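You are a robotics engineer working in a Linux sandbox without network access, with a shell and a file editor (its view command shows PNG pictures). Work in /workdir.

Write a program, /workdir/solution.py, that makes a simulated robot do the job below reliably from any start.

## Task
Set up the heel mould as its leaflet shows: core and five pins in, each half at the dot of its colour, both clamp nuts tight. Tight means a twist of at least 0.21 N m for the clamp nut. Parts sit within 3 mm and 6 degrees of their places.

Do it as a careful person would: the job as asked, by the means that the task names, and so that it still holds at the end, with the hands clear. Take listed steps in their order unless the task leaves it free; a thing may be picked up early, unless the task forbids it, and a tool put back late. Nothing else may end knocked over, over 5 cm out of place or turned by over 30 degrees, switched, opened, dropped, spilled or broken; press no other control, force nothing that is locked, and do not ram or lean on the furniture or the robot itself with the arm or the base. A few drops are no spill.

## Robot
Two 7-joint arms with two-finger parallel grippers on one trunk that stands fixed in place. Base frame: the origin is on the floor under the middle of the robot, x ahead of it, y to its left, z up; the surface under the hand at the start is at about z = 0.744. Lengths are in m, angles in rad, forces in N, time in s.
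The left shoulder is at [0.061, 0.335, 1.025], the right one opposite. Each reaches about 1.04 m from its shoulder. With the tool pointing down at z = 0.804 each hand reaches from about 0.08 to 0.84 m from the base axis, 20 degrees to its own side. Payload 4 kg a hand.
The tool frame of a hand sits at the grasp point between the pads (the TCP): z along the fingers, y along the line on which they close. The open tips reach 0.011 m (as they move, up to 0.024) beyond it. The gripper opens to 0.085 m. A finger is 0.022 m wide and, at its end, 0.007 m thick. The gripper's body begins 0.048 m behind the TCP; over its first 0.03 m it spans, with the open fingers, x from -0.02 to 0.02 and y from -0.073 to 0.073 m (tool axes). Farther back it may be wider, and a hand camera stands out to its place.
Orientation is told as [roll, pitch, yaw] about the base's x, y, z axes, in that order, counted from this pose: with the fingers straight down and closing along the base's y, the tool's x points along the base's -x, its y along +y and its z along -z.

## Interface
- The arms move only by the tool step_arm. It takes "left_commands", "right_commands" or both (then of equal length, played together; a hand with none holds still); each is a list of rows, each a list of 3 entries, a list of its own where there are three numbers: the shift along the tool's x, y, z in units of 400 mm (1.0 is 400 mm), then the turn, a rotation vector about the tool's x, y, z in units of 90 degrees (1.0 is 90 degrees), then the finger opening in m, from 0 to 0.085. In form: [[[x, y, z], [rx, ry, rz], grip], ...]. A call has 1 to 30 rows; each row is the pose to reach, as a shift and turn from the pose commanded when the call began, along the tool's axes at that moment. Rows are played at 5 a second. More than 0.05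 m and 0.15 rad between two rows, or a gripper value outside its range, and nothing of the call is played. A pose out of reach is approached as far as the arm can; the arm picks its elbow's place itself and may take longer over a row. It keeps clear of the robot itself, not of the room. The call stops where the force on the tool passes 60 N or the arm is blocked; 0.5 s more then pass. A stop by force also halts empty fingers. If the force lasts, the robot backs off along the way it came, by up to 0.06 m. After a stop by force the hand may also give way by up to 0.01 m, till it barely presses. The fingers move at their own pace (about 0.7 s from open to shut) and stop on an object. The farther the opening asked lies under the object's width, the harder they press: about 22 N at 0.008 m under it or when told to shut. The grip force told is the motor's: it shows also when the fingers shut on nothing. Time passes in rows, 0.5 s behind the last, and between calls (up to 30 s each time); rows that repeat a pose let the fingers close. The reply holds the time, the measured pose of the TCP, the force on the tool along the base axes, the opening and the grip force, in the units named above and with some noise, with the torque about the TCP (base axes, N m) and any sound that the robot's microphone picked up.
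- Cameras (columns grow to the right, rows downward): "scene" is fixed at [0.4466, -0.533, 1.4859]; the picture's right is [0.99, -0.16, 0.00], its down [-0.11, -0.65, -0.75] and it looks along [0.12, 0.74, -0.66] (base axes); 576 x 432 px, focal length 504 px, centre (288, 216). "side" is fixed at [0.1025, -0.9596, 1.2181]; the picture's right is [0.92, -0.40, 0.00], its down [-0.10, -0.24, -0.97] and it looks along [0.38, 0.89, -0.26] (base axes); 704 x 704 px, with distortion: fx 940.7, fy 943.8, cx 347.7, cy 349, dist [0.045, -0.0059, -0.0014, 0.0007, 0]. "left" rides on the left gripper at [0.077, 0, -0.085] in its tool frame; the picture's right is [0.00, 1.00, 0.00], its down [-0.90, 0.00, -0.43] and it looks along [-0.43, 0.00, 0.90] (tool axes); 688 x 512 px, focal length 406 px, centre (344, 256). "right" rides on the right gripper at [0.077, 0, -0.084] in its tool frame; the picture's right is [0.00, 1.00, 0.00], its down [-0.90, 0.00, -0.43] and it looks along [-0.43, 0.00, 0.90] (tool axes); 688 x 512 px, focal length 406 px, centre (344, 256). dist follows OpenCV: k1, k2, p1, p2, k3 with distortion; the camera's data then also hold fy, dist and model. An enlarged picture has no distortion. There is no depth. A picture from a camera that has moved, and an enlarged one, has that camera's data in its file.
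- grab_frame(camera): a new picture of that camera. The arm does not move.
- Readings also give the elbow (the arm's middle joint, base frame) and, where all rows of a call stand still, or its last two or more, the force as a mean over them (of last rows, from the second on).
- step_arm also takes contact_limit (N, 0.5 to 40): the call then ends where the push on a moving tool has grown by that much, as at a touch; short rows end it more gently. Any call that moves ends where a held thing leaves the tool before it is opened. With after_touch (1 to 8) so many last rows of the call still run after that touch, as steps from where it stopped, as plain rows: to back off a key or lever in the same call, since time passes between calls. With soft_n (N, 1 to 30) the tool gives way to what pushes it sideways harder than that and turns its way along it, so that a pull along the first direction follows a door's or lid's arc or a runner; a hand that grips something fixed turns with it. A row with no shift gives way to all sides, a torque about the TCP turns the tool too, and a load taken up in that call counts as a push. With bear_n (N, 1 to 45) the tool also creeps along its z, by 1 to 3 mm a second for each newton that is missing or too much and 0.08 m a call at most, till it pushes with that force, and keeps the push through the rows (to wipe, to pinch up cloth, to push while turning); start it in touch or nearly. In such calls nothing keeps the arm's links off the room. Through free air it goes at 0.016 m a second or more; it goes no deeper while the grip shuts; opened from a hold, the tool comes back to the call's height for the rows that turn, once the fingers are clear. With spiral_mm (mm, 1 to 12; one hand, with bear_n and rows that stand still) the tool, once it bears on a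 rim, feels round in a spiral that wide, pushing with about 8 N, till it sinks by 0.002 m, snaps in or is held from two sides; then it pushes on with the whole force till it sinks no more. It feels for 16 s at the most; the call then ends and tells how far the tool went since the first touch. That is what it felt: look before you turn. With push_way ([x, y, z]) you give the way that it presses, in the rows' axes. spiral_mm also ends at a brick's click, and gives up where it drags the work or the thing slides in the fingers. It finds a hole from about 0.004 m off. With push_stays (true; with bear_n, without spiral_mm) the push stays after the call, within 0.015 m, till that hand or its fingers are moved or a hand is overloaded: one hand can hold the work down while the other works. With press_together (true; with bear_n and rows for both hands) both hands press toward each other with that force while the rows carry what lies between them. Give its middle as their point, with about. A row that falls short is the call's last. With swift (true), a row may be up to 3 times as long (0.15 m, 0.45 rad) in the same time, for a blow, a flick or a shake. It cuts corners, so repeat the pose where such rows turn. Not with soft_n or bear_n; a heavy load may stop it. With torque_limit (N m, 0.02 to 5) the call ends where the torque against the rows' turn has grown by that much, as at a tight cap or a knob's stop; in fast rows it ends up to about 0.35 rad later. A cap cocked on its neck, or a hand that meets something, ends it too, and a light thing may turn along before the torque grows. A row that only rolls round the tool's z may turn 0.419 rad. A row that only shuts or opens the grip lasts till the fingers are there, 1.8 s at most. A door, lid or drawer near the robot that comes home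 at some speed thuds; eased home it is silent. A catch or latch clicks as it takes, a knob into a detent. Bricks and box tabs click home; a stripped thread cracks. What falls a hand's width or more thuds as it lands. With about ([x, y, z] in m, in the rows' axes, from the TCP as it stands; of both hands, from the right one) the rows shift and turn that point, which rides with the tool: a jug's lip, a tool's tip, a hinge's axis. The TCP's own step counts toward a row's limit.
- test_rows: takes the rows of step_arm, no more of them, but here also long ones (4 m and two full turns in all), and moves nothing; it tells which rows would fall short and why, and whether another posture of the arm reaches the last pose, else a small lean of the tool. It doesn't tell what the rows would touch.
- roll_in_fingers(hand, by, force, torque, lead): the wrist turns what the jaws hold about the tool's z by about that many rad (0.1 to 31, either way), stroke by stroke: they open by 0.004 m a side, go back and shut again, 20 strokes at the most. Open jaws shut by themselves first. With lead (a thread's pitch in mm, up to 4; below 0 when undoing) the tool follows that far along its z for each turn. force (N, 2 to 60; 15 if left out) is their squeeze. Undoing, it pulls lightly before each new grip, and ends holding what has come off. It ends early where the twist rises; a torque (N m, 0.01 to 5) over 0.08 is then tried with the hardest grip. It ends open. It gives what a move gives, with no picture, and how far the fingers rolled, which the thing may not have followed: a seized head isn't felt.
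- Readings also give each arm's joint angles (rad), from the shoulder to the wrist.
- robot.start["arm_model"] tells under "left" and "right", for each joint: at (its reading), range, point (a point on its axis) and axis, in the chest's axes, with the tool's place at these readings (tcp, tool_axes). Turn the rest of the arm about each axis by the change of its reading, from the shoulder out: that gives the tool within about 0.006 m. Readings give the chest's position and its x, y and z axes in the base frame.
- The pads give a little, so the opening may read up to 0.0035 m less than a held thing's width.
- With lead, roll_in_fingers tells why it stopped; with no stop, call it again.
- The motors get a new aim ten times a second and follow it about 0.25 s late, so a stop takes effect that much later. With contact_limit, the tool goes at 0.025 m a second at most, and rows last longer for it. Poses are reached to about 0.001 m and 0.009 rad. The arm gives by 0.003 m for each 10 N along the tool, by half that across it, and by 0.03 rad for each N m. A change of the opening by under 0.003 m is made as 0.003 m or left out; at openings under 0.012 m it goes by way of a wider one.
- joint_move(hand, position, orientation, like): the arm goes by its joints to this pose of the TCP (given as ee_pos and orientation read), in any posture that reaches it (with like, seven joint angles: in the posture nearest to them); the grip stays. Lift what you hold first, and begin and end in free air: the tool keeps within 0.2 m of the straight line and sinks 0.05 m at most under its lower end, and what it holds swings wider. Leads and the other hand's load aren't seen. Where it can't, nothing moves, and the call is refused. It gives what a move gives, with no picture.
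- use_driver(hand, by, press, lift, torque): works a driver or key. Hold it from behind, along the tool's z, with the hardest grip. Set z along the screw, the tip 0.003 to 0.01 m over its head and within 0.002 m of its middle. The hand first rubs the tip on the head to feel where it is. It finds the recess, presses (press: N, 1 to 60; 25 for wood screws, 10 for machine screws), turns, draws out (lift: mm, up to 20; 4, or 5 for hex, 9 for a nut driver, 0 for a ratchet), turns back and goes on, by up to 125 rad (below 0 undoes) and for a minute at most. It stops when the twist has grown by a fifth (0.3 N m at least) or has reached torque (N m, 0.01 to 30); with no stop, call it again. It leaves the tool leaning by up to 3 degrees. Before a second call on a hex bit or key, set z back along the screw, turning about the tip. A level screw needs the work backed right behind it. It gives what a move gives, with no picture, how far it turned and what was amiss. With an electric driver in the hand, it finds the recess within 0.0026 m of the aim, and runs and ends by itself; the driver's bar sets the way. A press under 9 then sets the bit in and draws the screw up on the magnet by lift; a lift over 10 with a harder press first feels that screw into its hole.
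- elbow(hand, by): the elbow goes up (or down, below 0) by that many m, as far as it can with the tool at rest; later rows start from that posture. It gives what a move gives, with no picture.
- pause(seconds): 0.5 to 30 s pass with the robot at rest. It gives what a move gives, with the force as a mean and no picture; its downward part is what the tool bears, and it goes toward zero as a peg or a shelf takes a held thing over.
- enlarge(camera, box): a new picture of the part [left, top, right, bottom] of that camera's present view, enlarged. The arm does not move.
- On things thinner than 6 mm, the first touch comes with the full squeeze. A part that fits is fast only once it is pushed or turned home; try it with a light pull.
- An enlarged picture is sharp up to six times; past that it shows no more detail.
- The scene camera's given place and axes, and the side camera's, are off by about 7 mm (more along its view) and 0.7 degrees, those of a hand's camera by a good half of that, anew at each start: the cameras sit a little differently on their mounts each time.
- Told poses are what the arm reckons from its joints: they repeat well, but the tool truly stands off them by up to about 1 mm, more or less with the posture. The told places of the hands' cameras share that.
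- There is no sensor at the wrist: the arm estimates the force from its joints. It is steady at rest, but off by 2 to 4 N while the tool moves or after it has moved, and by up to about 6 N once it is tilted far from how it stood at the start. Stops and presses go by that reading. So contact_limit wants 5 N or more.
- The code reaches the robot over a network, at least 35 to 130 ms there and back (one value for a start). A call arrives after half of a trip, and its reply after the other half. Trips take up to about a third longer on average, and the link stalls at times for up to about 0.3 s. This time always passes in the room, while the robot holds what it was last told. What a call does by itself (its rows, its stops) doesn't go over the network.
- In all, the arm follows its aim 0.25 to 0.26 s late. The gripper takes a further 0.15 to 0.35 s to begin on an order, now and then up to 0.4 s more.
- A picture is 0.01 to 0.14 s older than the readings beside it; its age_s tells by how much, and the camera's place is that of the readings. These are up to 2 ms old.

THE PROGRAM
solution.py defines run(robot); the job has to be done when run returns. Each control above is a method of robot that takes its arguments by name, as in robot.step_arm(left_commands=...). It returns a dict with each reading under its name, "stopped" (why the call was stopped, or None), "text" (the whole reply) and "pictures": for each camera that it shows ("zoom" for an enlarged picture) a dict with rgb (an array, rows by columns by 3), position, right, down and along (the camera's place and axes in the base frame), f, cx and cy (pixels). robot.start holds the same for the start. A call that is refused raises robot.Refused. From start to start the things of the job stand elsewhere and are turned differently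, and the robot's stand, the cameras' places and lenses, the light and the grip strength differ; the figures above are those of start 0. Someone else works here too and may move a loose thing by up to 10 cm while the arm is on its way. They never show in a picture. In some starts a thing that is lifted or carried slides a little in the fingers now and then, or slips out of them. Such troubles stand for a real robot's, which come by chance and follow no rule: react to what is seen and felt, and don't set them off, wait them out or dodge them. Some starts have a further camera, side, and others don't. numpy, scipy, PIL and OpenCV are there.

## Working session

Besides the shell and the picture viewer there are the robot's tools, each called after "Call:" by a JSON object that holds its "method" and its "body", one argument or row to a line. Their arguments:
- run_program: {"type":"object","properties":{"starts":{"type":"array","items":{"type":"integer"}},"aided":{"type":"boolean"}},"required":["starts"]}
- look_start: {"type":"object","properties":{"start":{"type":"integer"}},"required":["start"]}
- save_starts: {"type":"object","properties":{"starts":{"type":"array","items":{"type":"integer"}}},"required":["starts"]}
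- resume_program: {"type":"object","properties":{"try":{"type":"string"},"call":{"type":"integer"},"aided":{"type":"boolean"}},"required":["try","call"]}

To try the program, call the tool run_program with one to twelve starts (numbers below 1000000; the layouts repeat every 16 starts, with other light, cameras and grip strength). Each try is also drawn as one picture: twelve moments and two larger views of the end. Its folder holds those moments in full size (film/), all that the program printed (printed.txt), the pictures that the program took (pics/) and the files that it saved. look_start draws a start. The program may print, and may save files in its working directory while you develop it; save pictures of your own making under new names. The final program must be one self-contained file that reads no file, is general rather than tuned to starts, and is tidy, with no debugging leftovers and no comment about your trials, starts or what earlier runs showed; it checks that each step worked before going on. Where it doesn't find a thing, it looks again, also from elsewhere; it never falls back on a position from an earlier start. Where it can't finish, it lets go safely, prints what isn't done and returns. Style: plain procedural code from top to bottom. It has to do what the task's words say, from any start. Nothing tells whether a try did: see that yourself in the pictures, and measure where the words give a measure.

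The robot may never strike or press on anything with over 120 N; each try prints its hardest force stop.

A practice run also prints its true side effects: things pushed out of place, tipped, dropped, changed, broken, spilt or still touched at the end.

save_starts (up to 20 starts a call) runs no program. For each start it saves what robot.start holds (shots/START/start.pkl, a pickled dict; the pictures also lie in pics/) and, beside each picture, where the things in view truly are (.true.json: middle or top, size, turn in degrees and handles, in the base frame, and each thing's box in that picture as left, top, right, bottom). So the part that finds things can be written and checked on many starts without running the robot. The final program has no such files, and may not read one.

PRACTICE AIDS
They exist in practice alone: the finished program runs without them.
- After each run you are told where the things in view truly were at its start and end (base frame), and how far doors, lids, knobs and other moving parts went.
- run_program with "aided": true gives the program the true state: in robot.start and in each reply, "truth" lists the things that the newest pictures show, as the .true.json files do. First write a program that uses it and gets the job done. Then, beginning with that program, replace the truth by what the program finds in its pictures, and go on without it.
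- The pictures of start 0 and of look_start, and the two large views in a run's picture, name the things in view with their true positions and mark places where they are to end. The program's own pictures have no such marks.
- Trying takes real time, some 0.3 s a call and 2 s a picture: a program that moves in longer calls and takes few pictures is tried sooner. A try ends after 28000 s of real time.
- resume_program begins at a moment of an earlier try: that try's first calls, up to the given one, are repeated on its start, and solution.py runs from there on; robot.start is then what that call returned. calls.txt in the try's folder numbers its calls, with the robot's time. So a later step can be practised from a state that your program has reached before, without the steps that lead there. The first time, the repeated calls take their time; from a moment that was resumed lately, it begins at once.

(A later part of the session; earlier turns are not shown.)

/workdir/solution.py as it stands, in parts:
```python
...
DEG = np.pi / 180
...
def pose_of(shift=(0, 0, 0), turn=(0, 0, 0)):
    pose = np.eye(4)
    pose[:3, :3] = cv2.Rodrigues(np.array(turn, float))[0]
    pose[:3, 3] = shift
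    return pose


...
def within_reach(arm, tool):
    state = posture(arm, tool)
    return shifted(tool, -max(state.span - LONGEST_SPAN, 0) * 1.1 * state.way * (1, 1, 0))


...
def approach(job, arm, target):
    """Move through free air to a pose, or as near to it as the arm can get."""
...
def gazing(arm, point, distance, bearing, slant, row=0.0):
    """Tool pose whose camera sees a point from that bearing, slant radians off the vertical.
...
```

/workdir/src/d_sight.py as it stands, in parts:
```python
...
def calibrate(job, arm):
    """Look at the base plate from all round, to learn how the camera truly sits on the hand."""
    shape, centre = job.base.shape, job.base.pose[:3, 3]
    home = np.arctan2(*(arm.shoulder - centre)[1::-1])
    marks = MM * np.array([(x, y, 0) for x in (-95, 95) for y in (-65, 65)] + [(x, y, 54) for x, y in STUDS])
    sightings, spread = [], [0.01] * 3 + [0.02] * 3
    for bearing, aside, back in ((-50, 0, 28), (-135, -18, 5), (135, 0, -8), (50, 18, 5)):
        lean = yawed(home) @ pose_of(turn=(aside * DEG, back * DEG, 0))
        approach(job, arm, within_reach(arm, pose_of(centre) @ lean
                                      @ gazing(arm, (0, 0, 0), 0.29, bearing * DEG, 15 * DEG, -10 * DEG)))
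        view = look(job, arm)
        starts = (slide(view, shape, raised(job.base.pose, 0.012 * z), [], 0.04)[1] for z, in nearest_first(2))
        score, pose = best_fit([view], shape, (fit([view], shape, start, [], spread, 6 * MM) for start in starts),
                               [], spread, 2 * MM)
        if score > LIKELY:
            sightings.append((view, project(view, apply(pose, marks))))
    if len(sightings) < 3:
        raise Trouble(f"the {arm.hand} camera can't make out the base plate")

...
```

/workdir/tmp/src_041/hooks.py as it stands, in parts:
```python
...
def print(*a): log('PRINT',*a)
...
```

```bash
cd /workdir && sed -n 1700,2160p solution.py
```

```text
    square = min(unit(second - first)[1] ** 2, *(abs(shape.normals[each] @ tips[:3, 1]).max() for each in contacts))
    hold = Record(tool=tips @ pose_of((0, (low + high) / 2, -tip_reach(high - low))), width=high - low)
    if square < 0.7 or gaps(shape.skin, hold.tool, gripper_boxes(hold.width + 5 * MM)).min() < 0:
        return np.inf, None
    return 10 * (1 - square) + length((first + second) / 2 - skin.mean(0)) / (5 * MM), hold


def plan_lift(job, thing):
    """The best move that takes a part from above, however it lies, or None. A kind of grip tried before is dearer."""
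    points, options = around(job, obstacles(job, thing), middle_of(thing)), [(np.inf, None)]
    top, apart = np.r_[middle_of(thing)[:2], top_of(thing.shape, thing.pose)], 0.3 * thing.shape.radius
    for (x, y), depth, yaw, lean in product(nearest_first(1, 1), (8, 13, 18, 23, 30), range(0, 360, 15), (-20, 0, 20)):
        tips = pose_of(top, yaw * DEG * UP) @ DOWN @ pose_of((x * apart, y * apart, depth * MM), (0, lean * DEG, 0))
        cost, hold = pinch(thing.shape, inverse(thing.pose) @ tips)
        if hold is not None and opening_for(hold) < FULL_OPENING:
            tool, kind = thing.pose @ hold.tool, (yaw % 180 // 45, round(hold.width, 2))
            cost += crowding(job, points, tool, opening_for(hold)) + 2 * thing.tried.count(kind) - depth / 10
            options += [(cost + effort(job, arm, tool, HOVER), Record(grip=kind, arm=arm, hold=hold, start=thing.pose))
                        for arm in job.arms]
    return min(options, key=lambda option: option[0])[1]


def plan_drag(job, thing, will_do):
    """How to draw a thing, with the shut fingertips on it, to the nearest pose that will do and is untried.

    Gives the arm, its pose on the thing and the displacements on the way, or None.
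    The rack takes its pins along; a pin that is drawn sideways soon rolls off.
    """
    moving = [thing] + [pin for pin in named(job, "pin") if thing is job.rack and not pin.seated]
    heights, skin = height_map(job, *moving), apply(thing.pose, thing.shape.skin)
    spot = skin[np.argmax(3 * skin[:, 2] - length((skin - skin.mean(0))[:, :2]))]
    at_first, later = (around(job, obstacles(job, *left_out), spot) for left_out in ([thing], moving))
    way = thing.pose[:2, 2 if abs(thing.pose[2, 2]) < 0.5 else 0]
    heading = yawed(np.arctan2(way[1], way[0]))

    def cost_of(arm, tool, points):
        return effort(job, arm, tool, HOVER) + crowding(job, points, tool, 0)

    tips = [shifted(heading, spot) @ pose_of((6 * MM * x, 5 * MM * y, 0)) for x, y in nearest_first(3, 1)]
    tips = [tip for tip in tips if length(skin - tip[:3, 3]).min() < 5.5 * MM]
    holds = holds_at(0, 0, 0, 0, (0, 12, 30), DOWN, range(0, 360, 15))
    touches = [(cost_of(arm, tip @ hold.tool, at_first) + length(tip[:3, 3] - spot) / 0.005, arm, tip @ hold.tool)
               for arm, tip, hold in product(job.arms, tips, holds)]
    touches = [touch for touch in ranked(touches)[-150:] if touch[0] < np.inf]
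    for x, y, turn in nearest_first(6, 1 if thing.name == "pin" else 6, 3 * (thing is not job.rack))[1:]:
        shift = apply(heading, 0.012 * np.array([x, y, 0]))
        sweep = [pose_of(spot + share * shift, share * turn * 20 * DEG * UP) @ pose_of(-spot)
                 for share in np.linspace(0, 1, 5)]
        overlaps = [(sample(heights, cell_of(apply(move, skin))) > skin[:, 2] + 2 * MM).sum() for move in sweep]
        free = max(overlaps) <= 1.3 * overlaps[0]
        if touches and free and (x, y, turn) not in thing.tried and will_do(sweep[-1] @ thing.pose):
            cost, arm, tool = ranked((cost + sum(cost_of(arm, pose, later) for pose in sweep[2::2] @ tool), arm, tool)
                                     for cost, arm, tool in touches)[-1]
            if cost < np.inf:
                thing.tried.append((x, y, turn))
                return arm, tool, sweep
    return None


# ---------------------------------------------------------------- handling the parts

THREAD_PITCH = 1.25 * MM
NUT_GAP = 0.6 * MM
TIGHT, TWIST = 0.21, 0.35


def reach_down(job, arm, tool, further=0.0):
    """Lower the open fingers around a thing, or further, to touch what it lies on. Tells whether they got there."""
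    follow(job, arm, [backed(tool, HOVER - 0.015), backed(tool, -further)], 0.004, contact_limit=TOUCH)
    return arm.tool[2, 3] < tool[2, 3] + 2.5 * MM


def close_in(job, arm, point):
    """Slide the open fingers along till a point lies well between their pads, or till they touch something."""
    aside = apply(inverse(arm.aim), point)[0]
    shift = (aside - np.clip(aside, -7 * MM, 7 * MM)) * arm.aim[:3, 0] * (1, 1, 0)
    follow(job, arm, [shifted(arm.aim, shift)], 0.002, contact_limit=TOUCH)


def lift_off(job, arm):
    follow(job, arm, [backed(arm.aim, 0.02), within_reach(arm, raised(arm.aim, HOVER))], 0.012)


def left_at(job, thing, pose):
    """Note about where a thing was left. It is measured anew before it is gripped again, a lying pin at once."""
    thing.pose = pose
    lying, middle = is_lying_pin(thing), middle_of(thing)
    forget(thing)
    if lying:
        trace_pin(job, thing, middle, pose[:3, 2])


def pick(job, thing, move, slack=3.5 * MM):
    """Grip a part and lift it. slack: how far its width between the fingers may be from the one expected."""
    arm, hold, thing.pose = move.arm, move.hold, move.start
    thing.tried.append(move.grip)
    thing.misses += 1
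    make_way(job, arm, thing.pose[:3, 3])
    set_fingers(job, arm, opening_for(hold))
    travel(job, arm, raised(thing.pose @ hold.tool, HOVER))
    if thing.name != "pin" or thing.pose[2, 2] > 0.9:
        if not (confirm(job, arm, thing) and close_to(thing.pose, move.start, 0.015, 9 * DEG)):
            raise Trouble(f"the {thing.name} isn't where it was")
    if reach_down(job, arm, thing.pose @ hold.tool, is_lying_pin(thing) * (2 * MM + 15 * MM * abs(thing.pose[2, 2]))):
        if thing.name == "pin" and hold.width > 0.02:
            close_in(job, arm, middle_of(thing))
        set_fingers(job, arm, 0.0)
    if arm.opening or arm.width < 2 * MM or abs(arm.width + 0.5 * MM - hold.width) > slack:
        set_fingers(job, arm, opening_for(hold))
        lift_off(job, arm)
        thing.tried += [move.grip] * 2
        left_at(job, thing, thing.pose)
        raise Trouble(f"the {thing.name} wasn't caught by the fingers")
    along_pads = (inverse(thing.pose @ hold.tool) @ arm.tool)[:3, 3] * (1, 0, 1)
    arm.load, arm.grip, arm.gripped = thing, hold, arm.width
    arm.hold, thing.misses = hold.tool @ pose_of(along_pads), 0
    forget(thing)
    follow(job, arm, [raised(arm.aim, 0.03)], 0.008)


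def let_go(job, arm):
    unload(arm)
    set_fingers(job, arm, arm.gripped + CLEARANCE)
    lift_off(job, arm)


def measure_load(job, arm):
    """See how the part really sits in the fingers; it may have slid or swung, and the frame may sag."""
    thing, pose = arm.load, held_pose(arm)
    views = views_of_mould(job, apply(pose, thing.shape.middle), thing.shape.radius)
    pads = views[HANDS.index(arm.hand)].tool @ pose_of((0, 0, tip_reach(arm.width) - 5 * MM))
    pose = shifted(pose, -pads[:3, 1] * (inverse(pads) @ pose @ arm.grip.tool)[1, 3])
    swivel, sag = (0, 8 * DEG, 0), np.cross(UP, apply(pose, thing.shape.middle) - pads[:3, 3]) @ pads[:3, :3]
    guesses = [pads @ pose_of((4 * MM * x, 0, 4 * MM * z), np.dot(turns, [swivel, sag])) @ inverse(pads) @ pose
               for x, z, *turns in nearest_first(1, 1, 2, 4 * (thing.name == "chase frame")) if turns[1] >= 0]
    score, pose = best_fit(views, thing.shape, guesses, bodies(job),
                           [2 * MM, 0.4 * MM, 2 * MM, 0.01, 0.05, 0.02], 2.5 * MM, pads)
    if score > LIKELY:
        arm.hold = inverse(pose) @ arm.tool


def steer(job, arm, target):
    """Bring the load to a pose as closely as the arm's small steps allow."""
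    for _ in range(4):
        follow(job, arm, [target @ arm.hold], 0.003, contact_limit=TOUCH)
        if length((held_pose(arm) - target)[:2, 3]) < 0.6 * MM:
            return


def lower(job, arm, path):
    """Lead the load through the poses till it bears on something. Gives how far it stays above the last."""
    follow(job, arm, [pose @ arm.hold for pose in path], 0.0015, contact_limit=TOUCH)
    return held_pose(arm)[2, 3] - path[-1][2, 3]


def put_in(job, arm, path):
    """Carry the load to the start of a path, lead it to the end and let go."""
    make_way(job, arm)
    travel(job, arm, raised(path[0], 0.012) @ arm.hold)
    for aside in (0, 0, 1.2 * MM, -1.2 * MM):
        measure_load(job, arm)
        arm.hold = arm.hold @ pose_of((aside, 0, 0))
        steer(job, arm, path[0])
        if lower(job, arm, path[1:]) < min(0.3 * (path[0] - path[-1])[2, 3], 4 * MM):
            let_go(job, arm)
            return
        follow(job, arm, [raised(arm.aim, (path[0] - held_pose(arm))[2, 3] + 0.006)], 0.005)
    raise Trouble(f"the {arm.load.name} won't go in")


def set_down(job, arm, rest):
    """Put the load on the bench, or a pin in the rack."""
    thing = arm.load
    if thing.name == "pin" and abs(rest[2, 2]) > 0.9:
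        thing.tried.append(spot_of(rest))
        put_in(job, arm, [raised(rest, 7 * MM), rest])
    else:
        make_way(job, arm, rest[:3, 3])
        travel(job, arm, raised(rest, 0.03) @ arm.hold)
        lower(job, arm, [raised(rest, -MM)])
        let_go(job, arm)
    left_at(job, thing, rest)


def put_aside(job, arm):
    """Put the load down where it rests well, or failing that the way it hangs."""
    thing, points, hold = arm.load, obstacles(job), Record(tool=arm.hold, width=arm.gripped)
    choices = [rest for rank, rest in rests(job, thing, points) if rank == 0]
    cost, rest = ranked(stances(job, thing, rest, [(arm, hold)], HOVER, points)[0] for rest in choices)[-1]
    if cost == np.inf:
        rest = shifted(held_pose(arm), (choices[-1] - held_pose(arm))[:3, 3])
        rest = raised(rest, job.floor - 8 * MM - lowest(rest @ arm.hold, swept_boxes(arm)))
    set_down(job, arm, rest)


def lift_out(job, thing):
    """Take a part that none of its usual grips suits by any other, into the open. Tells whether there was a way."""
    move = plan_lift(job, thing)
    if move is not None:
        pick(job, thing, move, 0.015)
        put_aside(job, move.arm)
    return move is not None


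def press(job, arm, point):
    """Push a part home with the shut fingertips, till its top is at the point."""
    set_fingers(job, arm, 0.0)
    tips = apply(arm.aim, np.array([-np.clip(0.05 * arm.aim[2, 0], -7 * MM, 7 * MM), 2 * MM, tip_reach(0)]))
    tool = shifted(arm.aim, point - tips)
    follow(job, arm, [raised(tool, 0.04), raised(tool, 0.015)], 0.005, contact_limit=TOUCH)
    follow(job, arm, [raised(tool, -0.005)], 0.002, contact_limit=TOUCH)
    lift_off(job, arm)


def drag(job, thing, will_do):
    """Draw a thing over the bench to a pose that will do. Tells whether there was a way."""
    way = plan_drag(job, thing, will_do)
    if way is None:
        return False
    arm, tool, sweep = way
    make_way(job, arm, tool[:3, 3])
    set_fingers(job, arm, 0.0)
    travel(job, arm, raised(tool, HOVER))
    if reach_down(job, arm, tool, 3 * MM):
        follow(job, arm, [arm.aim] * 3 + [move @ arm.aim for move in sweep], 0.004,
               bear_n=TOUCH, push_way=(-arm.aim[2, :3]).tolist())
    lift_off(job, arm)
    left_at(job, thing, sweep[-1] @ thing.pose)
    return True


def draw_out(job, thing):
    """Draw a part that can't be gripped into the open. Tells whether there was a way."""
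    points, grips = obstacles(job, thing), list(product(job.arms, thing.shape.holds))
    return drag(job, thing, lambda pose: least(stances(job, thing, pose, grips, HOVER, points)) < 3.5)


def make_room(job, thing):
    """Draw a loose neighbour a little away from a part that can't be gripped. Tells whether there was a way."""
    tree = cKDTree(apply(thing.pose, thing.shape.skin))

    def gap(other, pose):
        return tree.query(apply(pose, other.shape.skin))[0].min()

    for near, other in ranked((gap(other, other.pose), other) for other in loose_things(job))[::-1]:
        if other is not thing and near < 0.03 and other.nudges < 2 and drag(
                job, other, lambda pose: close_to(pose, other.pose, 0.018, DEG) and gap(other, pose) > near + 0.008):
            other.nudges += 1
            forget(thing)
            return True
    return False


def free_up(job, thing):
    """Do something about a part that can't be gripped as it lies, taking the remedies in turn."""
    remedies = (lift_out, make_room, draw_out) if thing.name == "pin" else (lift_out, draw_out, make_room)
    thing.misses = 0
    for remedy in sorted(remedies, key=lambda remedy: thing.tried.count(remedy) // 2):
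        thing.tried.append(remedy)
        if remedy(job, thing):
            return
    lose(thing, "is out of the fingers' reach")


def is_over(thing, goal, height):
    """Whether a part sits square over its place, and no higher above it than this."""
    shift = middle_of(thing) - apply(goal, thing.shape.middle)
    nearest = min(twins(thing.shape, thing.pose), key=lambda twin: length(turn_between(goal, twin)))
    turn = length(turn_between(goal, nearest)[:3 if thing.shape.turns in (1, 2) else 2])
    return length(shift[:2]) < 2.4 * MM and -3 * MM < shift[2] < height and turn < 5.3 * DEG


def is_seen_home(job, step, goal):
    return inspect(job, step.thing, goal) and is_over(step.thing, goal, step.height)


def install(job, step, move, goal):
    """Put the held part in its place, push it home if need be, and see that it sits there."""
    thing, twist = step.thing, inverse(step.host.pose @ step.path[-1]) @ move.end
    put_in(job, move.arm, [step.host.pose @ pose @ twist for pose in step.path])
    if thing.name == "pin" or not is_seen_home(job, step, goal):
        spot = apply(goal @ twist, np.r_[move.hold.spot, 0])
        press(job, move.arm, np.r_[spot[:2], top_of(thing.shape, goal)])
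        if not is_seen_home(job, step, goal):
            lose(thing, "doesn't seem to sit at its place")


def bring(job, step, goal):
    """Make one move with a part: to its place, or to a spot from where it can be taken there."""
    thing = step.thing
    move = plan(job, thing, step) if thing.misses < 3 else None
    if move is None:
        free_up(job, thing)
        return
    pick(job, thing, move)
    if move.final:
        install(job, step, move, goal)
    else:
        set_down(job, move.arm, move.end)


def turn_nut(job, nut, goal, angle):
    """Come down on a nut that is on its stud, turn it by an angle or till it is tight, and look at it.

    Gives the twist that it has borne, if that stopped the turning.
    """
    holds = [hold for hold in nut.shape.holds if lean_of(hold) < DEG]
    on_stud = raised(goal, nut.pose[2, 3] - goal[2, 3]) @ yawed(turn_between(goal, nut.pose)[2])
    ways = [(arm, twin @ hold.tool) for arm in job.arms for twin in twins(nut.shape, on_stud) for hold in holds]
    arm, tool = min(ways, key=lambda way: effort(job, *way, HOVER) + length((way[0].tool - way[1])[:3, 3]))
    make_way(job, arm)
    set_fingers(job, arm, opening_for(holds[0]))
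    travel(job, arm, raised(tool, HOVER))
    if not reach_down(job, arm, tool):
        raise Trouble("something is in the fingers' way at a clamp nut")
    stopped = ""
    while angle > 1.5 and not stopped:
        reply = take_readings(arm, job.robot.roll_in_fingers(hand=arm.hand, by=float(min(angle, 31)), torque=TWIST,
                                                             lead=THREAD_PITCH / MM))
        angle, stopped = angle - max(reply["fingers rolled"], 1.0), reply["stopped"] or ""
    lift_off(job, arm)
    if not inspect(job, nut, goal):
        lose(nut, "isn't on its stud")
    told = re.search(r"([0-9.]+) N m", stopped)
    return float(told[1]) if told else TWIST * ("torque asked" in stopped)


def run_down(job, nut, goal):
    """Screw a nut down to just over the top plate; tightened alone, it would lever the plate up."""
    for _ in range(5):
        gap = nut.pose[2, 3] - goal[2, 3]
        if gap < 2 * NUT_GAP:
            return
        turn_nut(job, nut, goal, 2 * np.pi * min(gap - NUT_GAP, 0.8 * gap) / THREAD_PITCH)
    raise Trouble("a clamp nut won't run down its stud")


def tighten(job, nut, goal):
    """Twist a nut hard. Tells whether it sat on the top plate and bore the twist without turning."""
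    if nut.pose is None:
        seek(job, nut, goal)
    before = nut.pose
    twist = turn_nut(job, nut, goal, 12)
    stayed = any(close_to(before, twin, MM, 8 * DEG) for twin in twins(nut.shape, nut.pose))
    return twist > 1.2 * TIGHT and stayed and is_over(nut, goal, 2.4 * MM)


# ---------------------------------------------------------------- the job

def thing_of(name):
    return Record(name=name, shape=SHAPES[name], pose=None, score=0.0, last_pose=None,
                  seated=name == "base plate", tried=[], misses=0, nudges=0)


def job_of(robot):
    things = [thing_of(name) for name in [*SHAPES, "clamp nut"] + ["pin"] * 4]
    job = Record(robot=robot, arms=[arm_of(robot.start, hand) for hand in HANDS], things=things,
                 floor=BENCH_HEIGHT, clutter=np.zeros((0, 3)), room=np.zeros((0, 3)))
    job.base, job.rack = named(job, "base plate") + named(job, "pin rack")
    return job


def step_of(name, host, place, way):
    """place: (x, y, z) on the host. way: the part's way in, as rows of x and y from its place, z and pitch."""
    path = [pose_of(MM * np.array([place[0] + x, place[1] + y, z]), (0, pitch * DEG, 0)) for x, y, z, pitch in way]
    return Record(name=name, host=host, goal=pose_of(MM * np.array(place)), path=path, thing=None,
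                  height=MM * {"clamp nut": 10, "pin": 2.2}.get(name, 1.5),
                  lean=DEG * {"clamp nut": 1, "sprue bush": 91}.get(name, 31))


def straight(start, end):
    return [(0, 0, start, 0), (0, 0, end, 0)]


def leaflet(base, top):
    """The steps in their order. The core goes in round end first, the halves slide in from where there is room."""
    return [step_of("core", base, (0, 0, -12),
                    [(-1.5, 0, 5, 10), (-1.5, 0, -0.8, 10), (0.6, 0, -0.8, 10), (0.5, 0, -3.5, 0), (0, 0, -12, 0)]),
            *[step_of("pin", base, (*hole, -12), straight(2.5, -4.5)) for hole in PIN_HOLES],
            step_of("chase frame", base, (0, 0, 0), straight(56.5, 0)),
            step_of("red half", base, (0, 0, 0), [(0, 1.2, 21, 0), (0, 1.2, 8, 0), (0, -0.8, 3, 0), (0, -0.8, 0, 0)]),
            step_of("blue half", base, (0, 0, 0), [(0, 2, 28.5, 0), (0, 2, 22, 0), (0, 0.1, 17, 0), (0, 0.1, 0, 0)]),
            step_of("top plate", base, (0, 0, 26), straight(56.5, 26)),
            step_of("sprue bush", top, (0, 0, 0.5), straight(16.5, 3)),
            *[step_of("clamp nut", base, (*stud, 40), straight(56.5, 48)) for stud in STUDS]]


def get_bearings(job):
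    """Find the base plate, learn how the cameras sit, and map the bench."""
    for arm in job.arms:
        unwind(job, arm)
    find_base(job)
    poses = []
    for arm in job.arms:
        make_way(job, arm, job.base.pose[:3, 3] - (0, 0.12 * arm.side, 0))
        poses.append(calibrate(job, arm))
    job.base.pose = between(*poses, 0.5)
    job.floor = job.base.pose[2, 3] - PLATE_HEIGHT
    survey(job)
    for pin, seat in zip(named(job, "pin"), rack_seats(job)):
        pin.pose = seat
    return True


def fit_part(job, step):
    """Take a step further. Tells whether its part has been seen to sit at its place."""
    thing = step.thing = next(thing for thing in named(job, step.name) if not thing.seated)
    goal = step.host.pose @ step.goal
    if thing.pose is None:
        seek(job, thing, goal)
    if not is_over(thing, goal, step.height):
        bring(job, step, goal)
    if thing.pose is not None and is_over(thing, goal, step.height):
        if thing.name == "clamp nut":
            run_down(job, thing, goal)
        thing.seated = True
    return thing.seated


def clamp(job, steps):
    """Tighten the nuts in turn. Tells whether neither gave any more."""
    return all([tighten(job, step.thing, step.host.pose @ step.goal) for step in steps[::-1]])


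def empty_hands(job):
    for arm in job.arms:
        if arm.load is not None:
            put_aside(job, arm)


def withdraw(job):
    if job.base.pose is not None:
        stand_back(job)
    return True


def persist(job, task, *details):
    """Repeat a task, with empty hands each time, till it tells that it is done or seems hopeless."""
    for _ in range(20):
        try:
            empty_hands(job)
            if task(job, *details):
                return True
        except (Trouble, job.robot.Refused) as trouble:
            print(f"Setback: {trouble}.")
    return False


def run(robot):
    job = job_of(robot)
    steps = leaflet(job.base, *named(job, "top plate"))
    tasks = [("finding the parts", get_bearings), *[(step.name, fit_part, step) for step in steps],
             ("tightening the nuts", clamp, steps[-2:])]
    while tasks and persist(job, *tasks[0][1:]):
        tasks.pop(0)
    if not persist(job, withdraw):
        tasks.append(("clearing the hands", withdraw))
    print("Not done: " + ", ".join(task[0] for task in tasks) + "." if tasks else "The heel mould is set up.")
```

```bash
cd /workdir && python3 - <<'E'
p='src/d_sight.py'
s=open(p).read()
old='''        approach(job, arm, within_reach(arm, pose_of(centre) @ lean
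                                      @ gazing(arm, (0, 0, 0), 0.29, bearing * DEG, 15 * DEG, -10 * DEG)))
'''
new='''        gaze = gazing(arm, (0, 0, 0), 0.29, bearing * DEG, 15 * DEG, -10 * DEG)
        approach(job, arm, within_reach(arm, pose_of(centre) @ lean @ gaze))
'''
assert old in s
open(p,'w').write(s.replace(old,new))
E
python3 build.py final; python3 -m pyflakes solution.py 2>&1 | head; python3 - <<'E'
import ast,re
src=open('/workdir/solution.py').read()
t=ast.parse(src)
names=[]
for n in t.body:
    if isinstance(n,(ast.FunctionDef,ast.ClassDef)): names.append(n.name)
    elif isinstance(n,ast.Assign):
        for x in n.targets:
            names+= [e.id for e in ast.walk(x) if isinstance(e,ast.Name)]
    elif isinstance(n,(ast.Import,ast.ImportFrom)):
        names+=[a.asname or a.name for a in n.names]
used={e.id for e in ast.walk(t) if isinstance(e,ast.Name) and isinstance(e.ctx,ast.Load)}
print('unused',[n for n in names if n not in used], 'dups',[n for n in set(names) if names.count(n)>1])
for f in ast.walk(t):
    if isinstance(f,ast.FunctionDef):
        loads={e.id for e in ast.walk(f) if isinstance(e,ast.Name) and isinstance(e.ctx,ast.Load)}
        st={e.id for e in ast.walk(f) if isinstance(e,ast.Name) and isinstance(e.ctx,ast.Store)}|{a.arg for a in f.args.args}
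        u=[s for s in st-loads if s!='_']
        if u: print(f.name,u)
import builtins
allst={e.id for e in ast.walk(t) if isinstance(e,ast.Name) and isinstance(e.ctx,ast.Store)}|{a.arg for a in ast.walk(t) if isinstance(a,ast.arg)}|set(names)|{f.name for f in ast.walk(t) if isinstance(f,ast.FunctionDef)}
print('undefined',[u for u in used if u not in allst and not hasattr(builtins,u)])
print(re.findall(r'truth|open\(|pickle|log\(|print\(',src))
E
cp solution.py tmp/solution_final_1.py; pgrep -af t67
```

```text
2158 lines
python3.13: No module named pyflakes
unused ['run'] dups []
undefined ['trouble']
['log(', 'print(', 'print(']
```

Call:
{"method": "run_program", "body": {
  "starts": [100,101,102,103,104],
  "aided": false
}}

```text
start 100: the program ran to its end; ended at 1376 s after 679 calls; force stops 0; side effects: none; picture: runs/044_start100/film.png
truly, at the start (base frame, m): pocket core middle [0.4, 0.11, 0.753], turned -23.0 degrees; core pin middle [0.692, 0.061, 0.76], turned -83.0 degrees; core pin middle [0.696, 0.029, 0.76], turned -83.0 degrees; core pin middle [0.7, -0.003, 0.76], turned -83.0 degrees; core pin middle [0.703, -0.034, 0.76], turned -83.0 degrees; core pin middle [0.707, -0.066, 0.76], turned -83.0 degrees; chase frame middle [0.588, -0.235, 0.747], turned 1.0 degrees; red dot mould half middle [0.494, 0.223, 0.753], turned -66.0 degrees; blue dot mould half middle [0.717, 0.18, 0.753], turned -116.0 degrees; top plate middle [0.568, 0.345, 0.747], turned -3.0 degrees; sprue bush middle [0.422, -0.015, 0.753], turned -46.0 degrees; clamp nut middle [0.37, -0.08, 0.749], turned -90.0 degrees; clamp nut middle [0.381, -0.211, 0.749], turned -91.0 degrees; core pin rack middle [0.7, -0.003, 0.748], turned -83.0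 degrees; bush stand middle [0.715, -0.125, 0.75], turned -91.0 degrees; red block heel middle [0.495, -0.432, 0.763], turned -79.0 degrees
truly, at the end (base frame, m): pocket core middle [0.562, -0.009, 0.763], turned -91.0 degrees; core pin middle [0.561, -0.035, 0.765], turned -16.0 degrees; core pin middle [0.577, -0.025, 0.765], turned 179.0 degrees; core pin middle [0.544, -0.024, 0.765], turned 11.0 degrees; core pin middle [0.543, 0.007, 0.765], turned -38.0 degrees; core pin middle [0.579, 0.007, 0.765], turned -76.0 degrees; chase frame middle [0.561, -0.013, 0.769], turned -91.0 degrees; red dot mould half middle [0.54, -0.013, 0.775], turned -91.0 degrees; blue dot mould half middle [0.581, -0.014, 0.775], turned -91.0 degrees; top plate middle [0.561, -0.014, 0.795], turned 89.0 degrees; sprue bush middle [0.561, -0.014, 0.801], turned 119.0 degrees; clamp nut middle [0.562, 0.052, 0.811], turned 71.0 degrees; clamp nut middle [0.56, -0.078, 0.811], turned 12.0 degrees; red block heel middle [0.495, -0.432, 0.763], turned -79.0 degrees; red block heel middle [0.58, -0.433, 0.763], turned -111.0 degrees; gold trim plate middle [0.646, -0.364, 0.744], turned -76.0 degrees
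Setback: the pin slipped out of the fingers.
Setback: the pin slipped out of the fingers.
Setback: the top plate slipped out of the fingers.
Setback: the top plate isn't where it was.
The heel mould is set up.

start 101: the program ran to its end; ended at 1188 s after 588 calls; force stops 0; side effects: none; picture: runs/044_start101/film.png
truly, at the start (base frame, m): pocket core middle [0.395, 0.037, 0.754], turned -108.0 degrees; core pin middle [0.711, 0.018, 0.761], turned -93.0 degrees; core pin middle [0.709, -0.014, 0.761], turned -93.0 degrees; core pin middle [0.707, -0.046, 0.761], turned -93.0 degrees; core pin middle [0.706, -0.078, 0.761], turned -93.0 degrees; core pin middle [0.704, -0.11, 0.761], turned -93.0 degrees; chase frame middle [0.587, -0.318, 0.748], turned 7.0 degrees; red dot mould half middle [0.632, 0.077, 0.754], turned -104.0 degrees; blue dot mould half middle [0.741, 0.104, 0.754], turned 73.0 degrees; top plate middle [0.565, 0.222, 0.748], turned -178.0 degrees; sprue bush middle [0.718, -0.301, 0.754], turned -98.0 degrees; clamp nut middle [0.456, -0.149, 0.75], turned 61.0 degrees; clamp nut middle [0.39, -0.228, 0.75], turned 84.0 degrees; bush stand middle [0.729, -0.227, 0.751], turned -94.0 degrees; red block heel middle [0.491, -0.52, 0.764], turned -82.0 degrees; gold trim plate middle [0.646, -0.461, 0.745], turned -79.0 degrees
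truly, at the end (base frame, m): pocket core middle [0.584, -0.102, 0.764], turned -94.0 degrees; core pin middle [0.566, -0.116, 0.766], turned -109.0 degrees; core pin middle [0.599, -0.118, 0.766], turned -92.0 degrees; core pin middle [0.582, -0.128, 0.766], turned -109.0 degrees; core pin middle [0.567, -0.084, 0.766], turned -94.0 degrees; core pin middle [0.602, -0.086, 0.766], turned -94.0 degrees; chase frame middle [0.583, -0.106, 0.77], turned -94.0 degrees; red dot mould half middle [0.563, -0.104, 0.776], turned -94.0 degrees; blue dot mould half middle [0.603, -0.107, 0.776], turned -94.0 degrees; top plate middle [0.583, -0.106, 0.796], turned -95.0 degrees; sprue bush middle [0.583, -0.105, 0.803], turned 12.0 degrees; clamp nut middle [0.578, -0.17, 0.812], turned -57.0 degrees; clamp nut middle [0.588, -0.041, 0.812], turned 177.0 degrees; red block heel middle [0.491, -0.52, 0.764], turned -82.0 degrees; red block heel middle [0.576, -0.526, 0.764], turned -114.0 degrees; gold trim plate middle [0.646, -0.461, 0.745], turned -79.0 degrees
Setback: the sprue bush slipped out of the fingers.
The heel mould is set up.

start 102: the program ran to its end; ended at 1057 s after 546 calls; force stops 0; side effects: none; picture: runs/044_start102/film.png
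truly, at the start (base frame, m): pocket core middle [0.393, 0.123, 0.762], turned 110.0 degrees; core pin middle [0.725, 0.228, 0.769], turned -97.0 degrees; core pin middle [0.721, 0.196, 0.769], turned -97.0 degrees; core pin middle [0.717, 0.164, 0.769], turned -97.0 degrees; core pin middle [0.713, 0.132, 0.769], turned -97.0 degrees; core pin middle [0.709, 0.101, 0.769], turned -97.0 degrees; chase frame middle [0.595, -0.135, 0.755], turned 111.0 degrees; red dot mould half middle [0.384, 0.317, 0.762], turned -175.0 degrees; blue dot mould half middle [0.658, 0.327, 0.762], turned 162.0 degrees; top plate middle [0.54, 0.468, 0.756], turned -44.0 degrees; sprue bush middle [0.764, -0.118, 0.762], turned 23.0 degrees; clamp nut middle [0.336, -0.007, 0.758], turned -41.0 degrees; clamp nut middle [0.367, -0.082, 0.758], turned -94.0 degrees; red block heel middle [0.536, -0.344, 0.771], turned -75.0 degrees; core pin rack middle [0.717, 0.164, 0.757], turned -97.0 degrees; red block heel middle [0.621, -0.339, 0.771], turned -107.0 degrees
truly, at the end (base frame, m): pocket core middle [0.574, 0.083, 0.772], turned -87.0 degrees; core pin middle [0.559, 0.067, 0.774], turned 123.0 degrees; core pin middle [0.592, 0.068, 0.774], turned 153.0 degrees; core pin middle [0.576, 0.057, 0.774], turned -104.0 degrees; core pin middle [0.556, 0.099, 0.774], turned -102.0 degrees; core pin middle [0.591, 0.1, 0.774], turned -101.0 degrees; chase frame middle [0.575, 0.079, 0.777], turned 93.0 degrees; red dot mould half middle [0.554, 0.078, 0.784], turned -87.0 degrees; blue dot mould half middle [0.595, 0.08, 0.784], turned -87.0 degrees; top plate middle [0.575, 0.079, 0.804], turned -87.0 degrees; sprue bush middle [0.575, 0.079, 0.81], turned 24.0 degrees; clamp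 nut middle [0.571, 0.144, 0.82], turned 20.0 degrees; clamp nut middle [0.578, 0.014, 0.82], turned -87.0 degrees; red block heel middle [0.536, -0.344, 0.771], turned -75.0 degrees; red block heel middle [0.621, -0.339, 0.771], turned -107.0 degrees; gold trim plate middle [0.683, -0.266, 0.753], turned -72.0 degrees
The heel mould is set up.

start 103: the program ran to its end; ended at 1240 s after 601 calls; force stops 0; side effects: none; picture: runs/044_start103/film.png
truly, at the start (base frame, m): pocket core middle [0.438, 0.171, 0.745], turned -12.0 degrees; core pin middle [0.769, 0.028, 0.752], turned -108.0 degrees; core pin middle [0.759, -0.002, 0.752], turned -108.0 degrees; core pin middle [0.75, -0.033, 0.752], turned -108.0 degrees; core pin middle [0.74, -0.063, 0.752], turned -108.0 degrees; core pin middle [0.73, -0.094, 0.752], turned -108.0 degrees; chase frame middle [0.694, -0.269, 0.738], turned 146.0 degrees; red dot mould half middle [0.583, 0.128, 0.745], turned -96.0 degrees; blue dot mould half middle [0.732, 0.123, 0.745], turned 51.0 degrees; top plate middle [0.66, 0.285, 0.739], turned -134.0 degrees; sprue bush middle [0.461, -0.026, 0.745], turned 129.0 degrees; clamp nut middle [0.488, -0.167, 0.741], turned 106.0 degrees; clamp nut middle [0.517, -0.244, 0.741], turned 178.0 degrees; red block heel middle [0.495, -0.44, 0.754], turned -84.0 degrees; red block heel middle [0.58, -0.448, 0.754], turned -116.0 degrees; gold trim plate middle [0.652, -0.385, 0.736], turned -81.0 degrees
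truly, at the end (base frame, m): pocket core middle [0.597, -0.024, 0.755], turned -96.0 degrees; core pin middle [0.579, -0.038, 0.757], turned 11.0 degrees; core pin middle [0.611, -0.041, 0.757], turned -110.0 degrees; core pin middle [0.594, -0.05, 0.757], turned 144.0 degrees; core pin middle [0.581, -0.006, 0.757], turned -110.0 degrees; core pin middle [0.615, -0.009, 0.757], turned -96.0 degrees; chase frame middle [0.596, -0.028, 0.76], turned 85.0 degrees; red dot mould half middle [0.576, -0.027, 0.767], turned -96.0 degrees; blue dot mould half middle [0.616, -0.03, 0.767], turned -96.0 degrees; top plate middle [0.596, -0.028, 0.787], turned -96.0 degrees; sprue bush middle [0.596, -0.027, 0.793], turned 18.0 degrees; clamp nut middle [0.59, -0.093, 0.803], turned 94.0 degrees; clamp nut middle [0.602, 0.037, 0.803], turned -89.0 degrees; red block heel middle [0.495, -0.44, 0.754], turned -84.0 degrees; red block heel middle [0.58, -0.448, 0.754], turned -116.0 degrees; gold trim plate middle [0.652, -0.385, 0.736], turned -81.0 degrees
Setback: the red half wasn't caught by the fingers.
The heel mould is set up.

start 104: the program ran to its end; ended at 1129 s after 544 calls; force stops 0; side effects: none; picture: runs/044_start104/film.png
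truly, at the start (base frame, m): pocket core middle [0.468, 0.084, 0.76], turned -164.0 degrees; core pin middle [0.721, 0.035, 0.767], turned -84.0 degrees; core pin middle [0.725, 0.003, 0.767], turned -84.0 degrees; core pin middle [0.728, -0.029, 0.767], turned -84.0 degrees; core pin middle [0.731, -0.061, 0.767], turned -84.0 degrees; core pin middle [0.734, -0.092, 0.767], turned -84.0 degrees; chase frame middle [0.659, -0.262, 0.753], turned -89.0 degrees; red dot mould half middle [0.599, 0.151, 0.76], turned -125.0 degrees; blue dot mould half middle [0.726, 0.153, 0.76], turned -56.0 degrees; top plate middle [0.743, 0.29, 0.754], turned -171.0 degrees; sprue bush middle [0.789, -0.229, 0.76], turned 137.0 degrees; clamp nut middle [0.522, -0.267, 0.756], turned 40.0 degrees; clamp nut middle [0.588, -0.4, 0.756], turned -143.0 degrees
truly, at the end (base frame, m): pocket core middle [0.595, -0.044, 0.77], turned -89.0 degrees; core pin middle [0.579, -0.059, 0.772], turned -105.0 degrees; core pin middle [0.611, -0.059, 0.772], turned -89.0 degrees; core pin middle [0.595, -0.069, 0.772], turned 151.0 degrees; core pin middle [0.577, -0.027, 0.772], turned -89.0 degrees; core pin middle [0.612, -0.027, 0.772], turned 167.0 degrees; chase frame middle [0.595, -0.048, 0.775], turned -89.0 degrees; red dot mould half middle [0.574, -0.049, 0.782], turned -89.0 degrees; blue dot mould half middle [0.615, -0.047, 0.782], turned -89.0 degrees; top plate middle [0.594, -0.048, 0.802], turned -89.0 degrees; sprue bush middle [0.594, -0.048, 0.808], turned 154.0 degrees; clamp nut middle [0.596, -0.113, 0.818], turned -101.0 degrees; clamp nut middle [0.594, 0.017, 0.818], turned -76.0 degrees; red block heel middle [0.542, -0.469, 0.769], turned -77.0 degrees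; red block heel middle [0.627, -0.467, 0.769], turned -109.0 degrees; gold trim plate middle [0.691, -0.396, 0.751], turned -74.0 degrees
The heel mould is set up.
```

View /workdir/runs/044_start100/film.png

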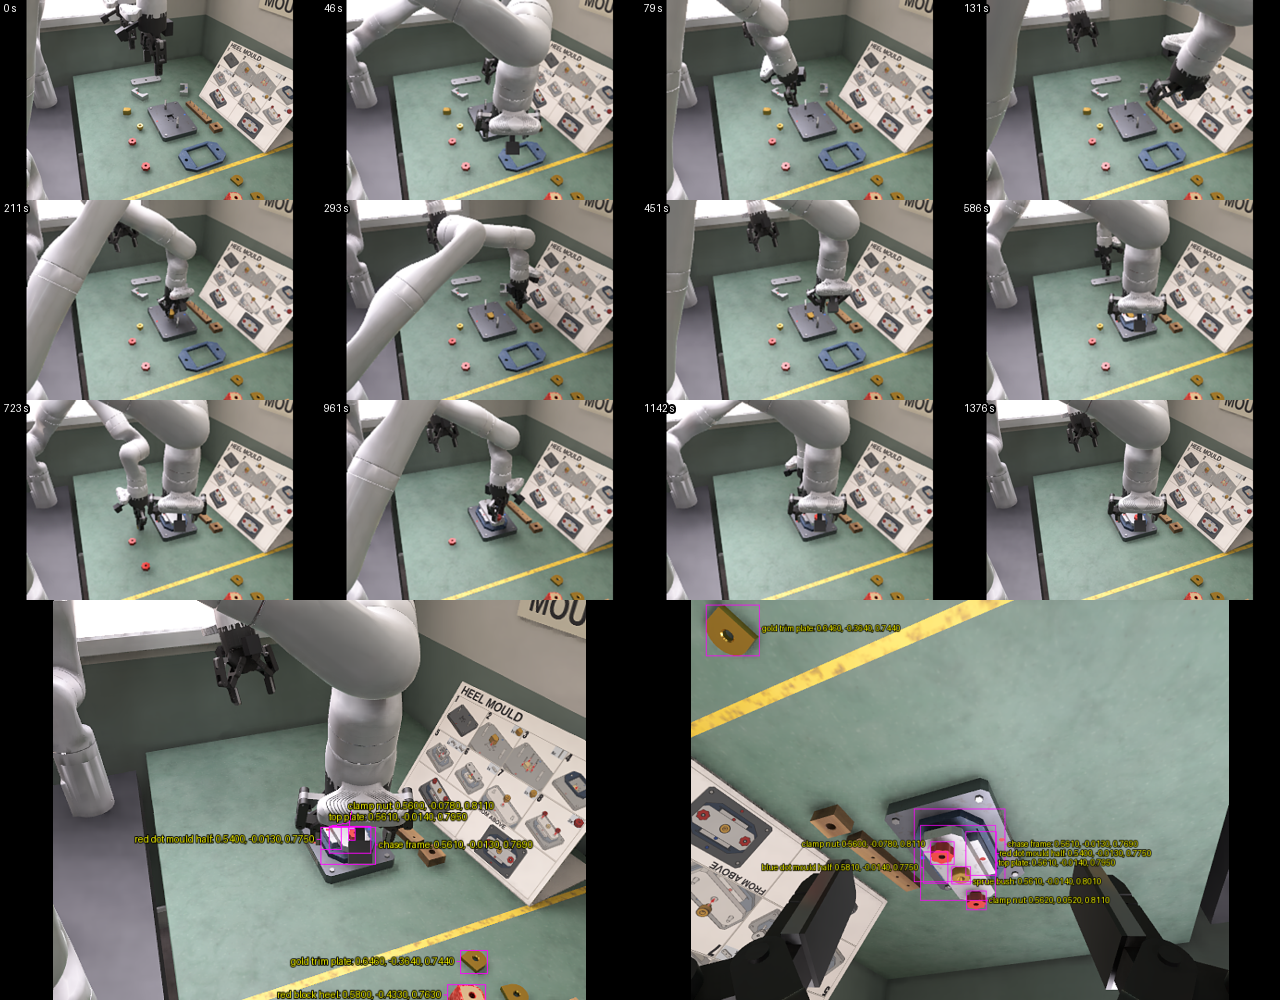

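```bash
cd /workdir && ls runs/044_start100; for s in 100 101 102 103 104; do echo == $s; grep -i roll_in runs/044_start$s/calls.txt | tail -4 | cut -c1-260; done
```

```text
calls.txt
film
film.png
pics
printed.txt
solution.py
== 100
644 1226.5 s roll_in_fingers
653 1291.7 s roll_in_fingers
662 1316.8 s roll_in_fingers
670 1362.7 s roll_in_fingers
== 101
556 1122.0 s roll_in_fingers
564 1141.1 s roll_in_fingers
572 1160.6 s roll_in_fingers
580 1180.7 s roll_in_fingers
== 102
509 973.7 s roll_in_fingers
518 1002.9 s roll_in_fingers
529 1027.4 s roll_in_fingers
537 1046.2 s roll_in_fingers
== 103
567 1148.7 s roll_in_fingers
576 1188.6 s roll_in_fingers
584 1211.6 s roll_in_fingers
593 1232.0 s roll_in_fingers
== 104
509 1029.1 s roll_in_fingers
519 1077.1 s roll_in_fingers
528 1098.8 s roll_in_fingers
536 1118.5 s roll_in_fingers
```

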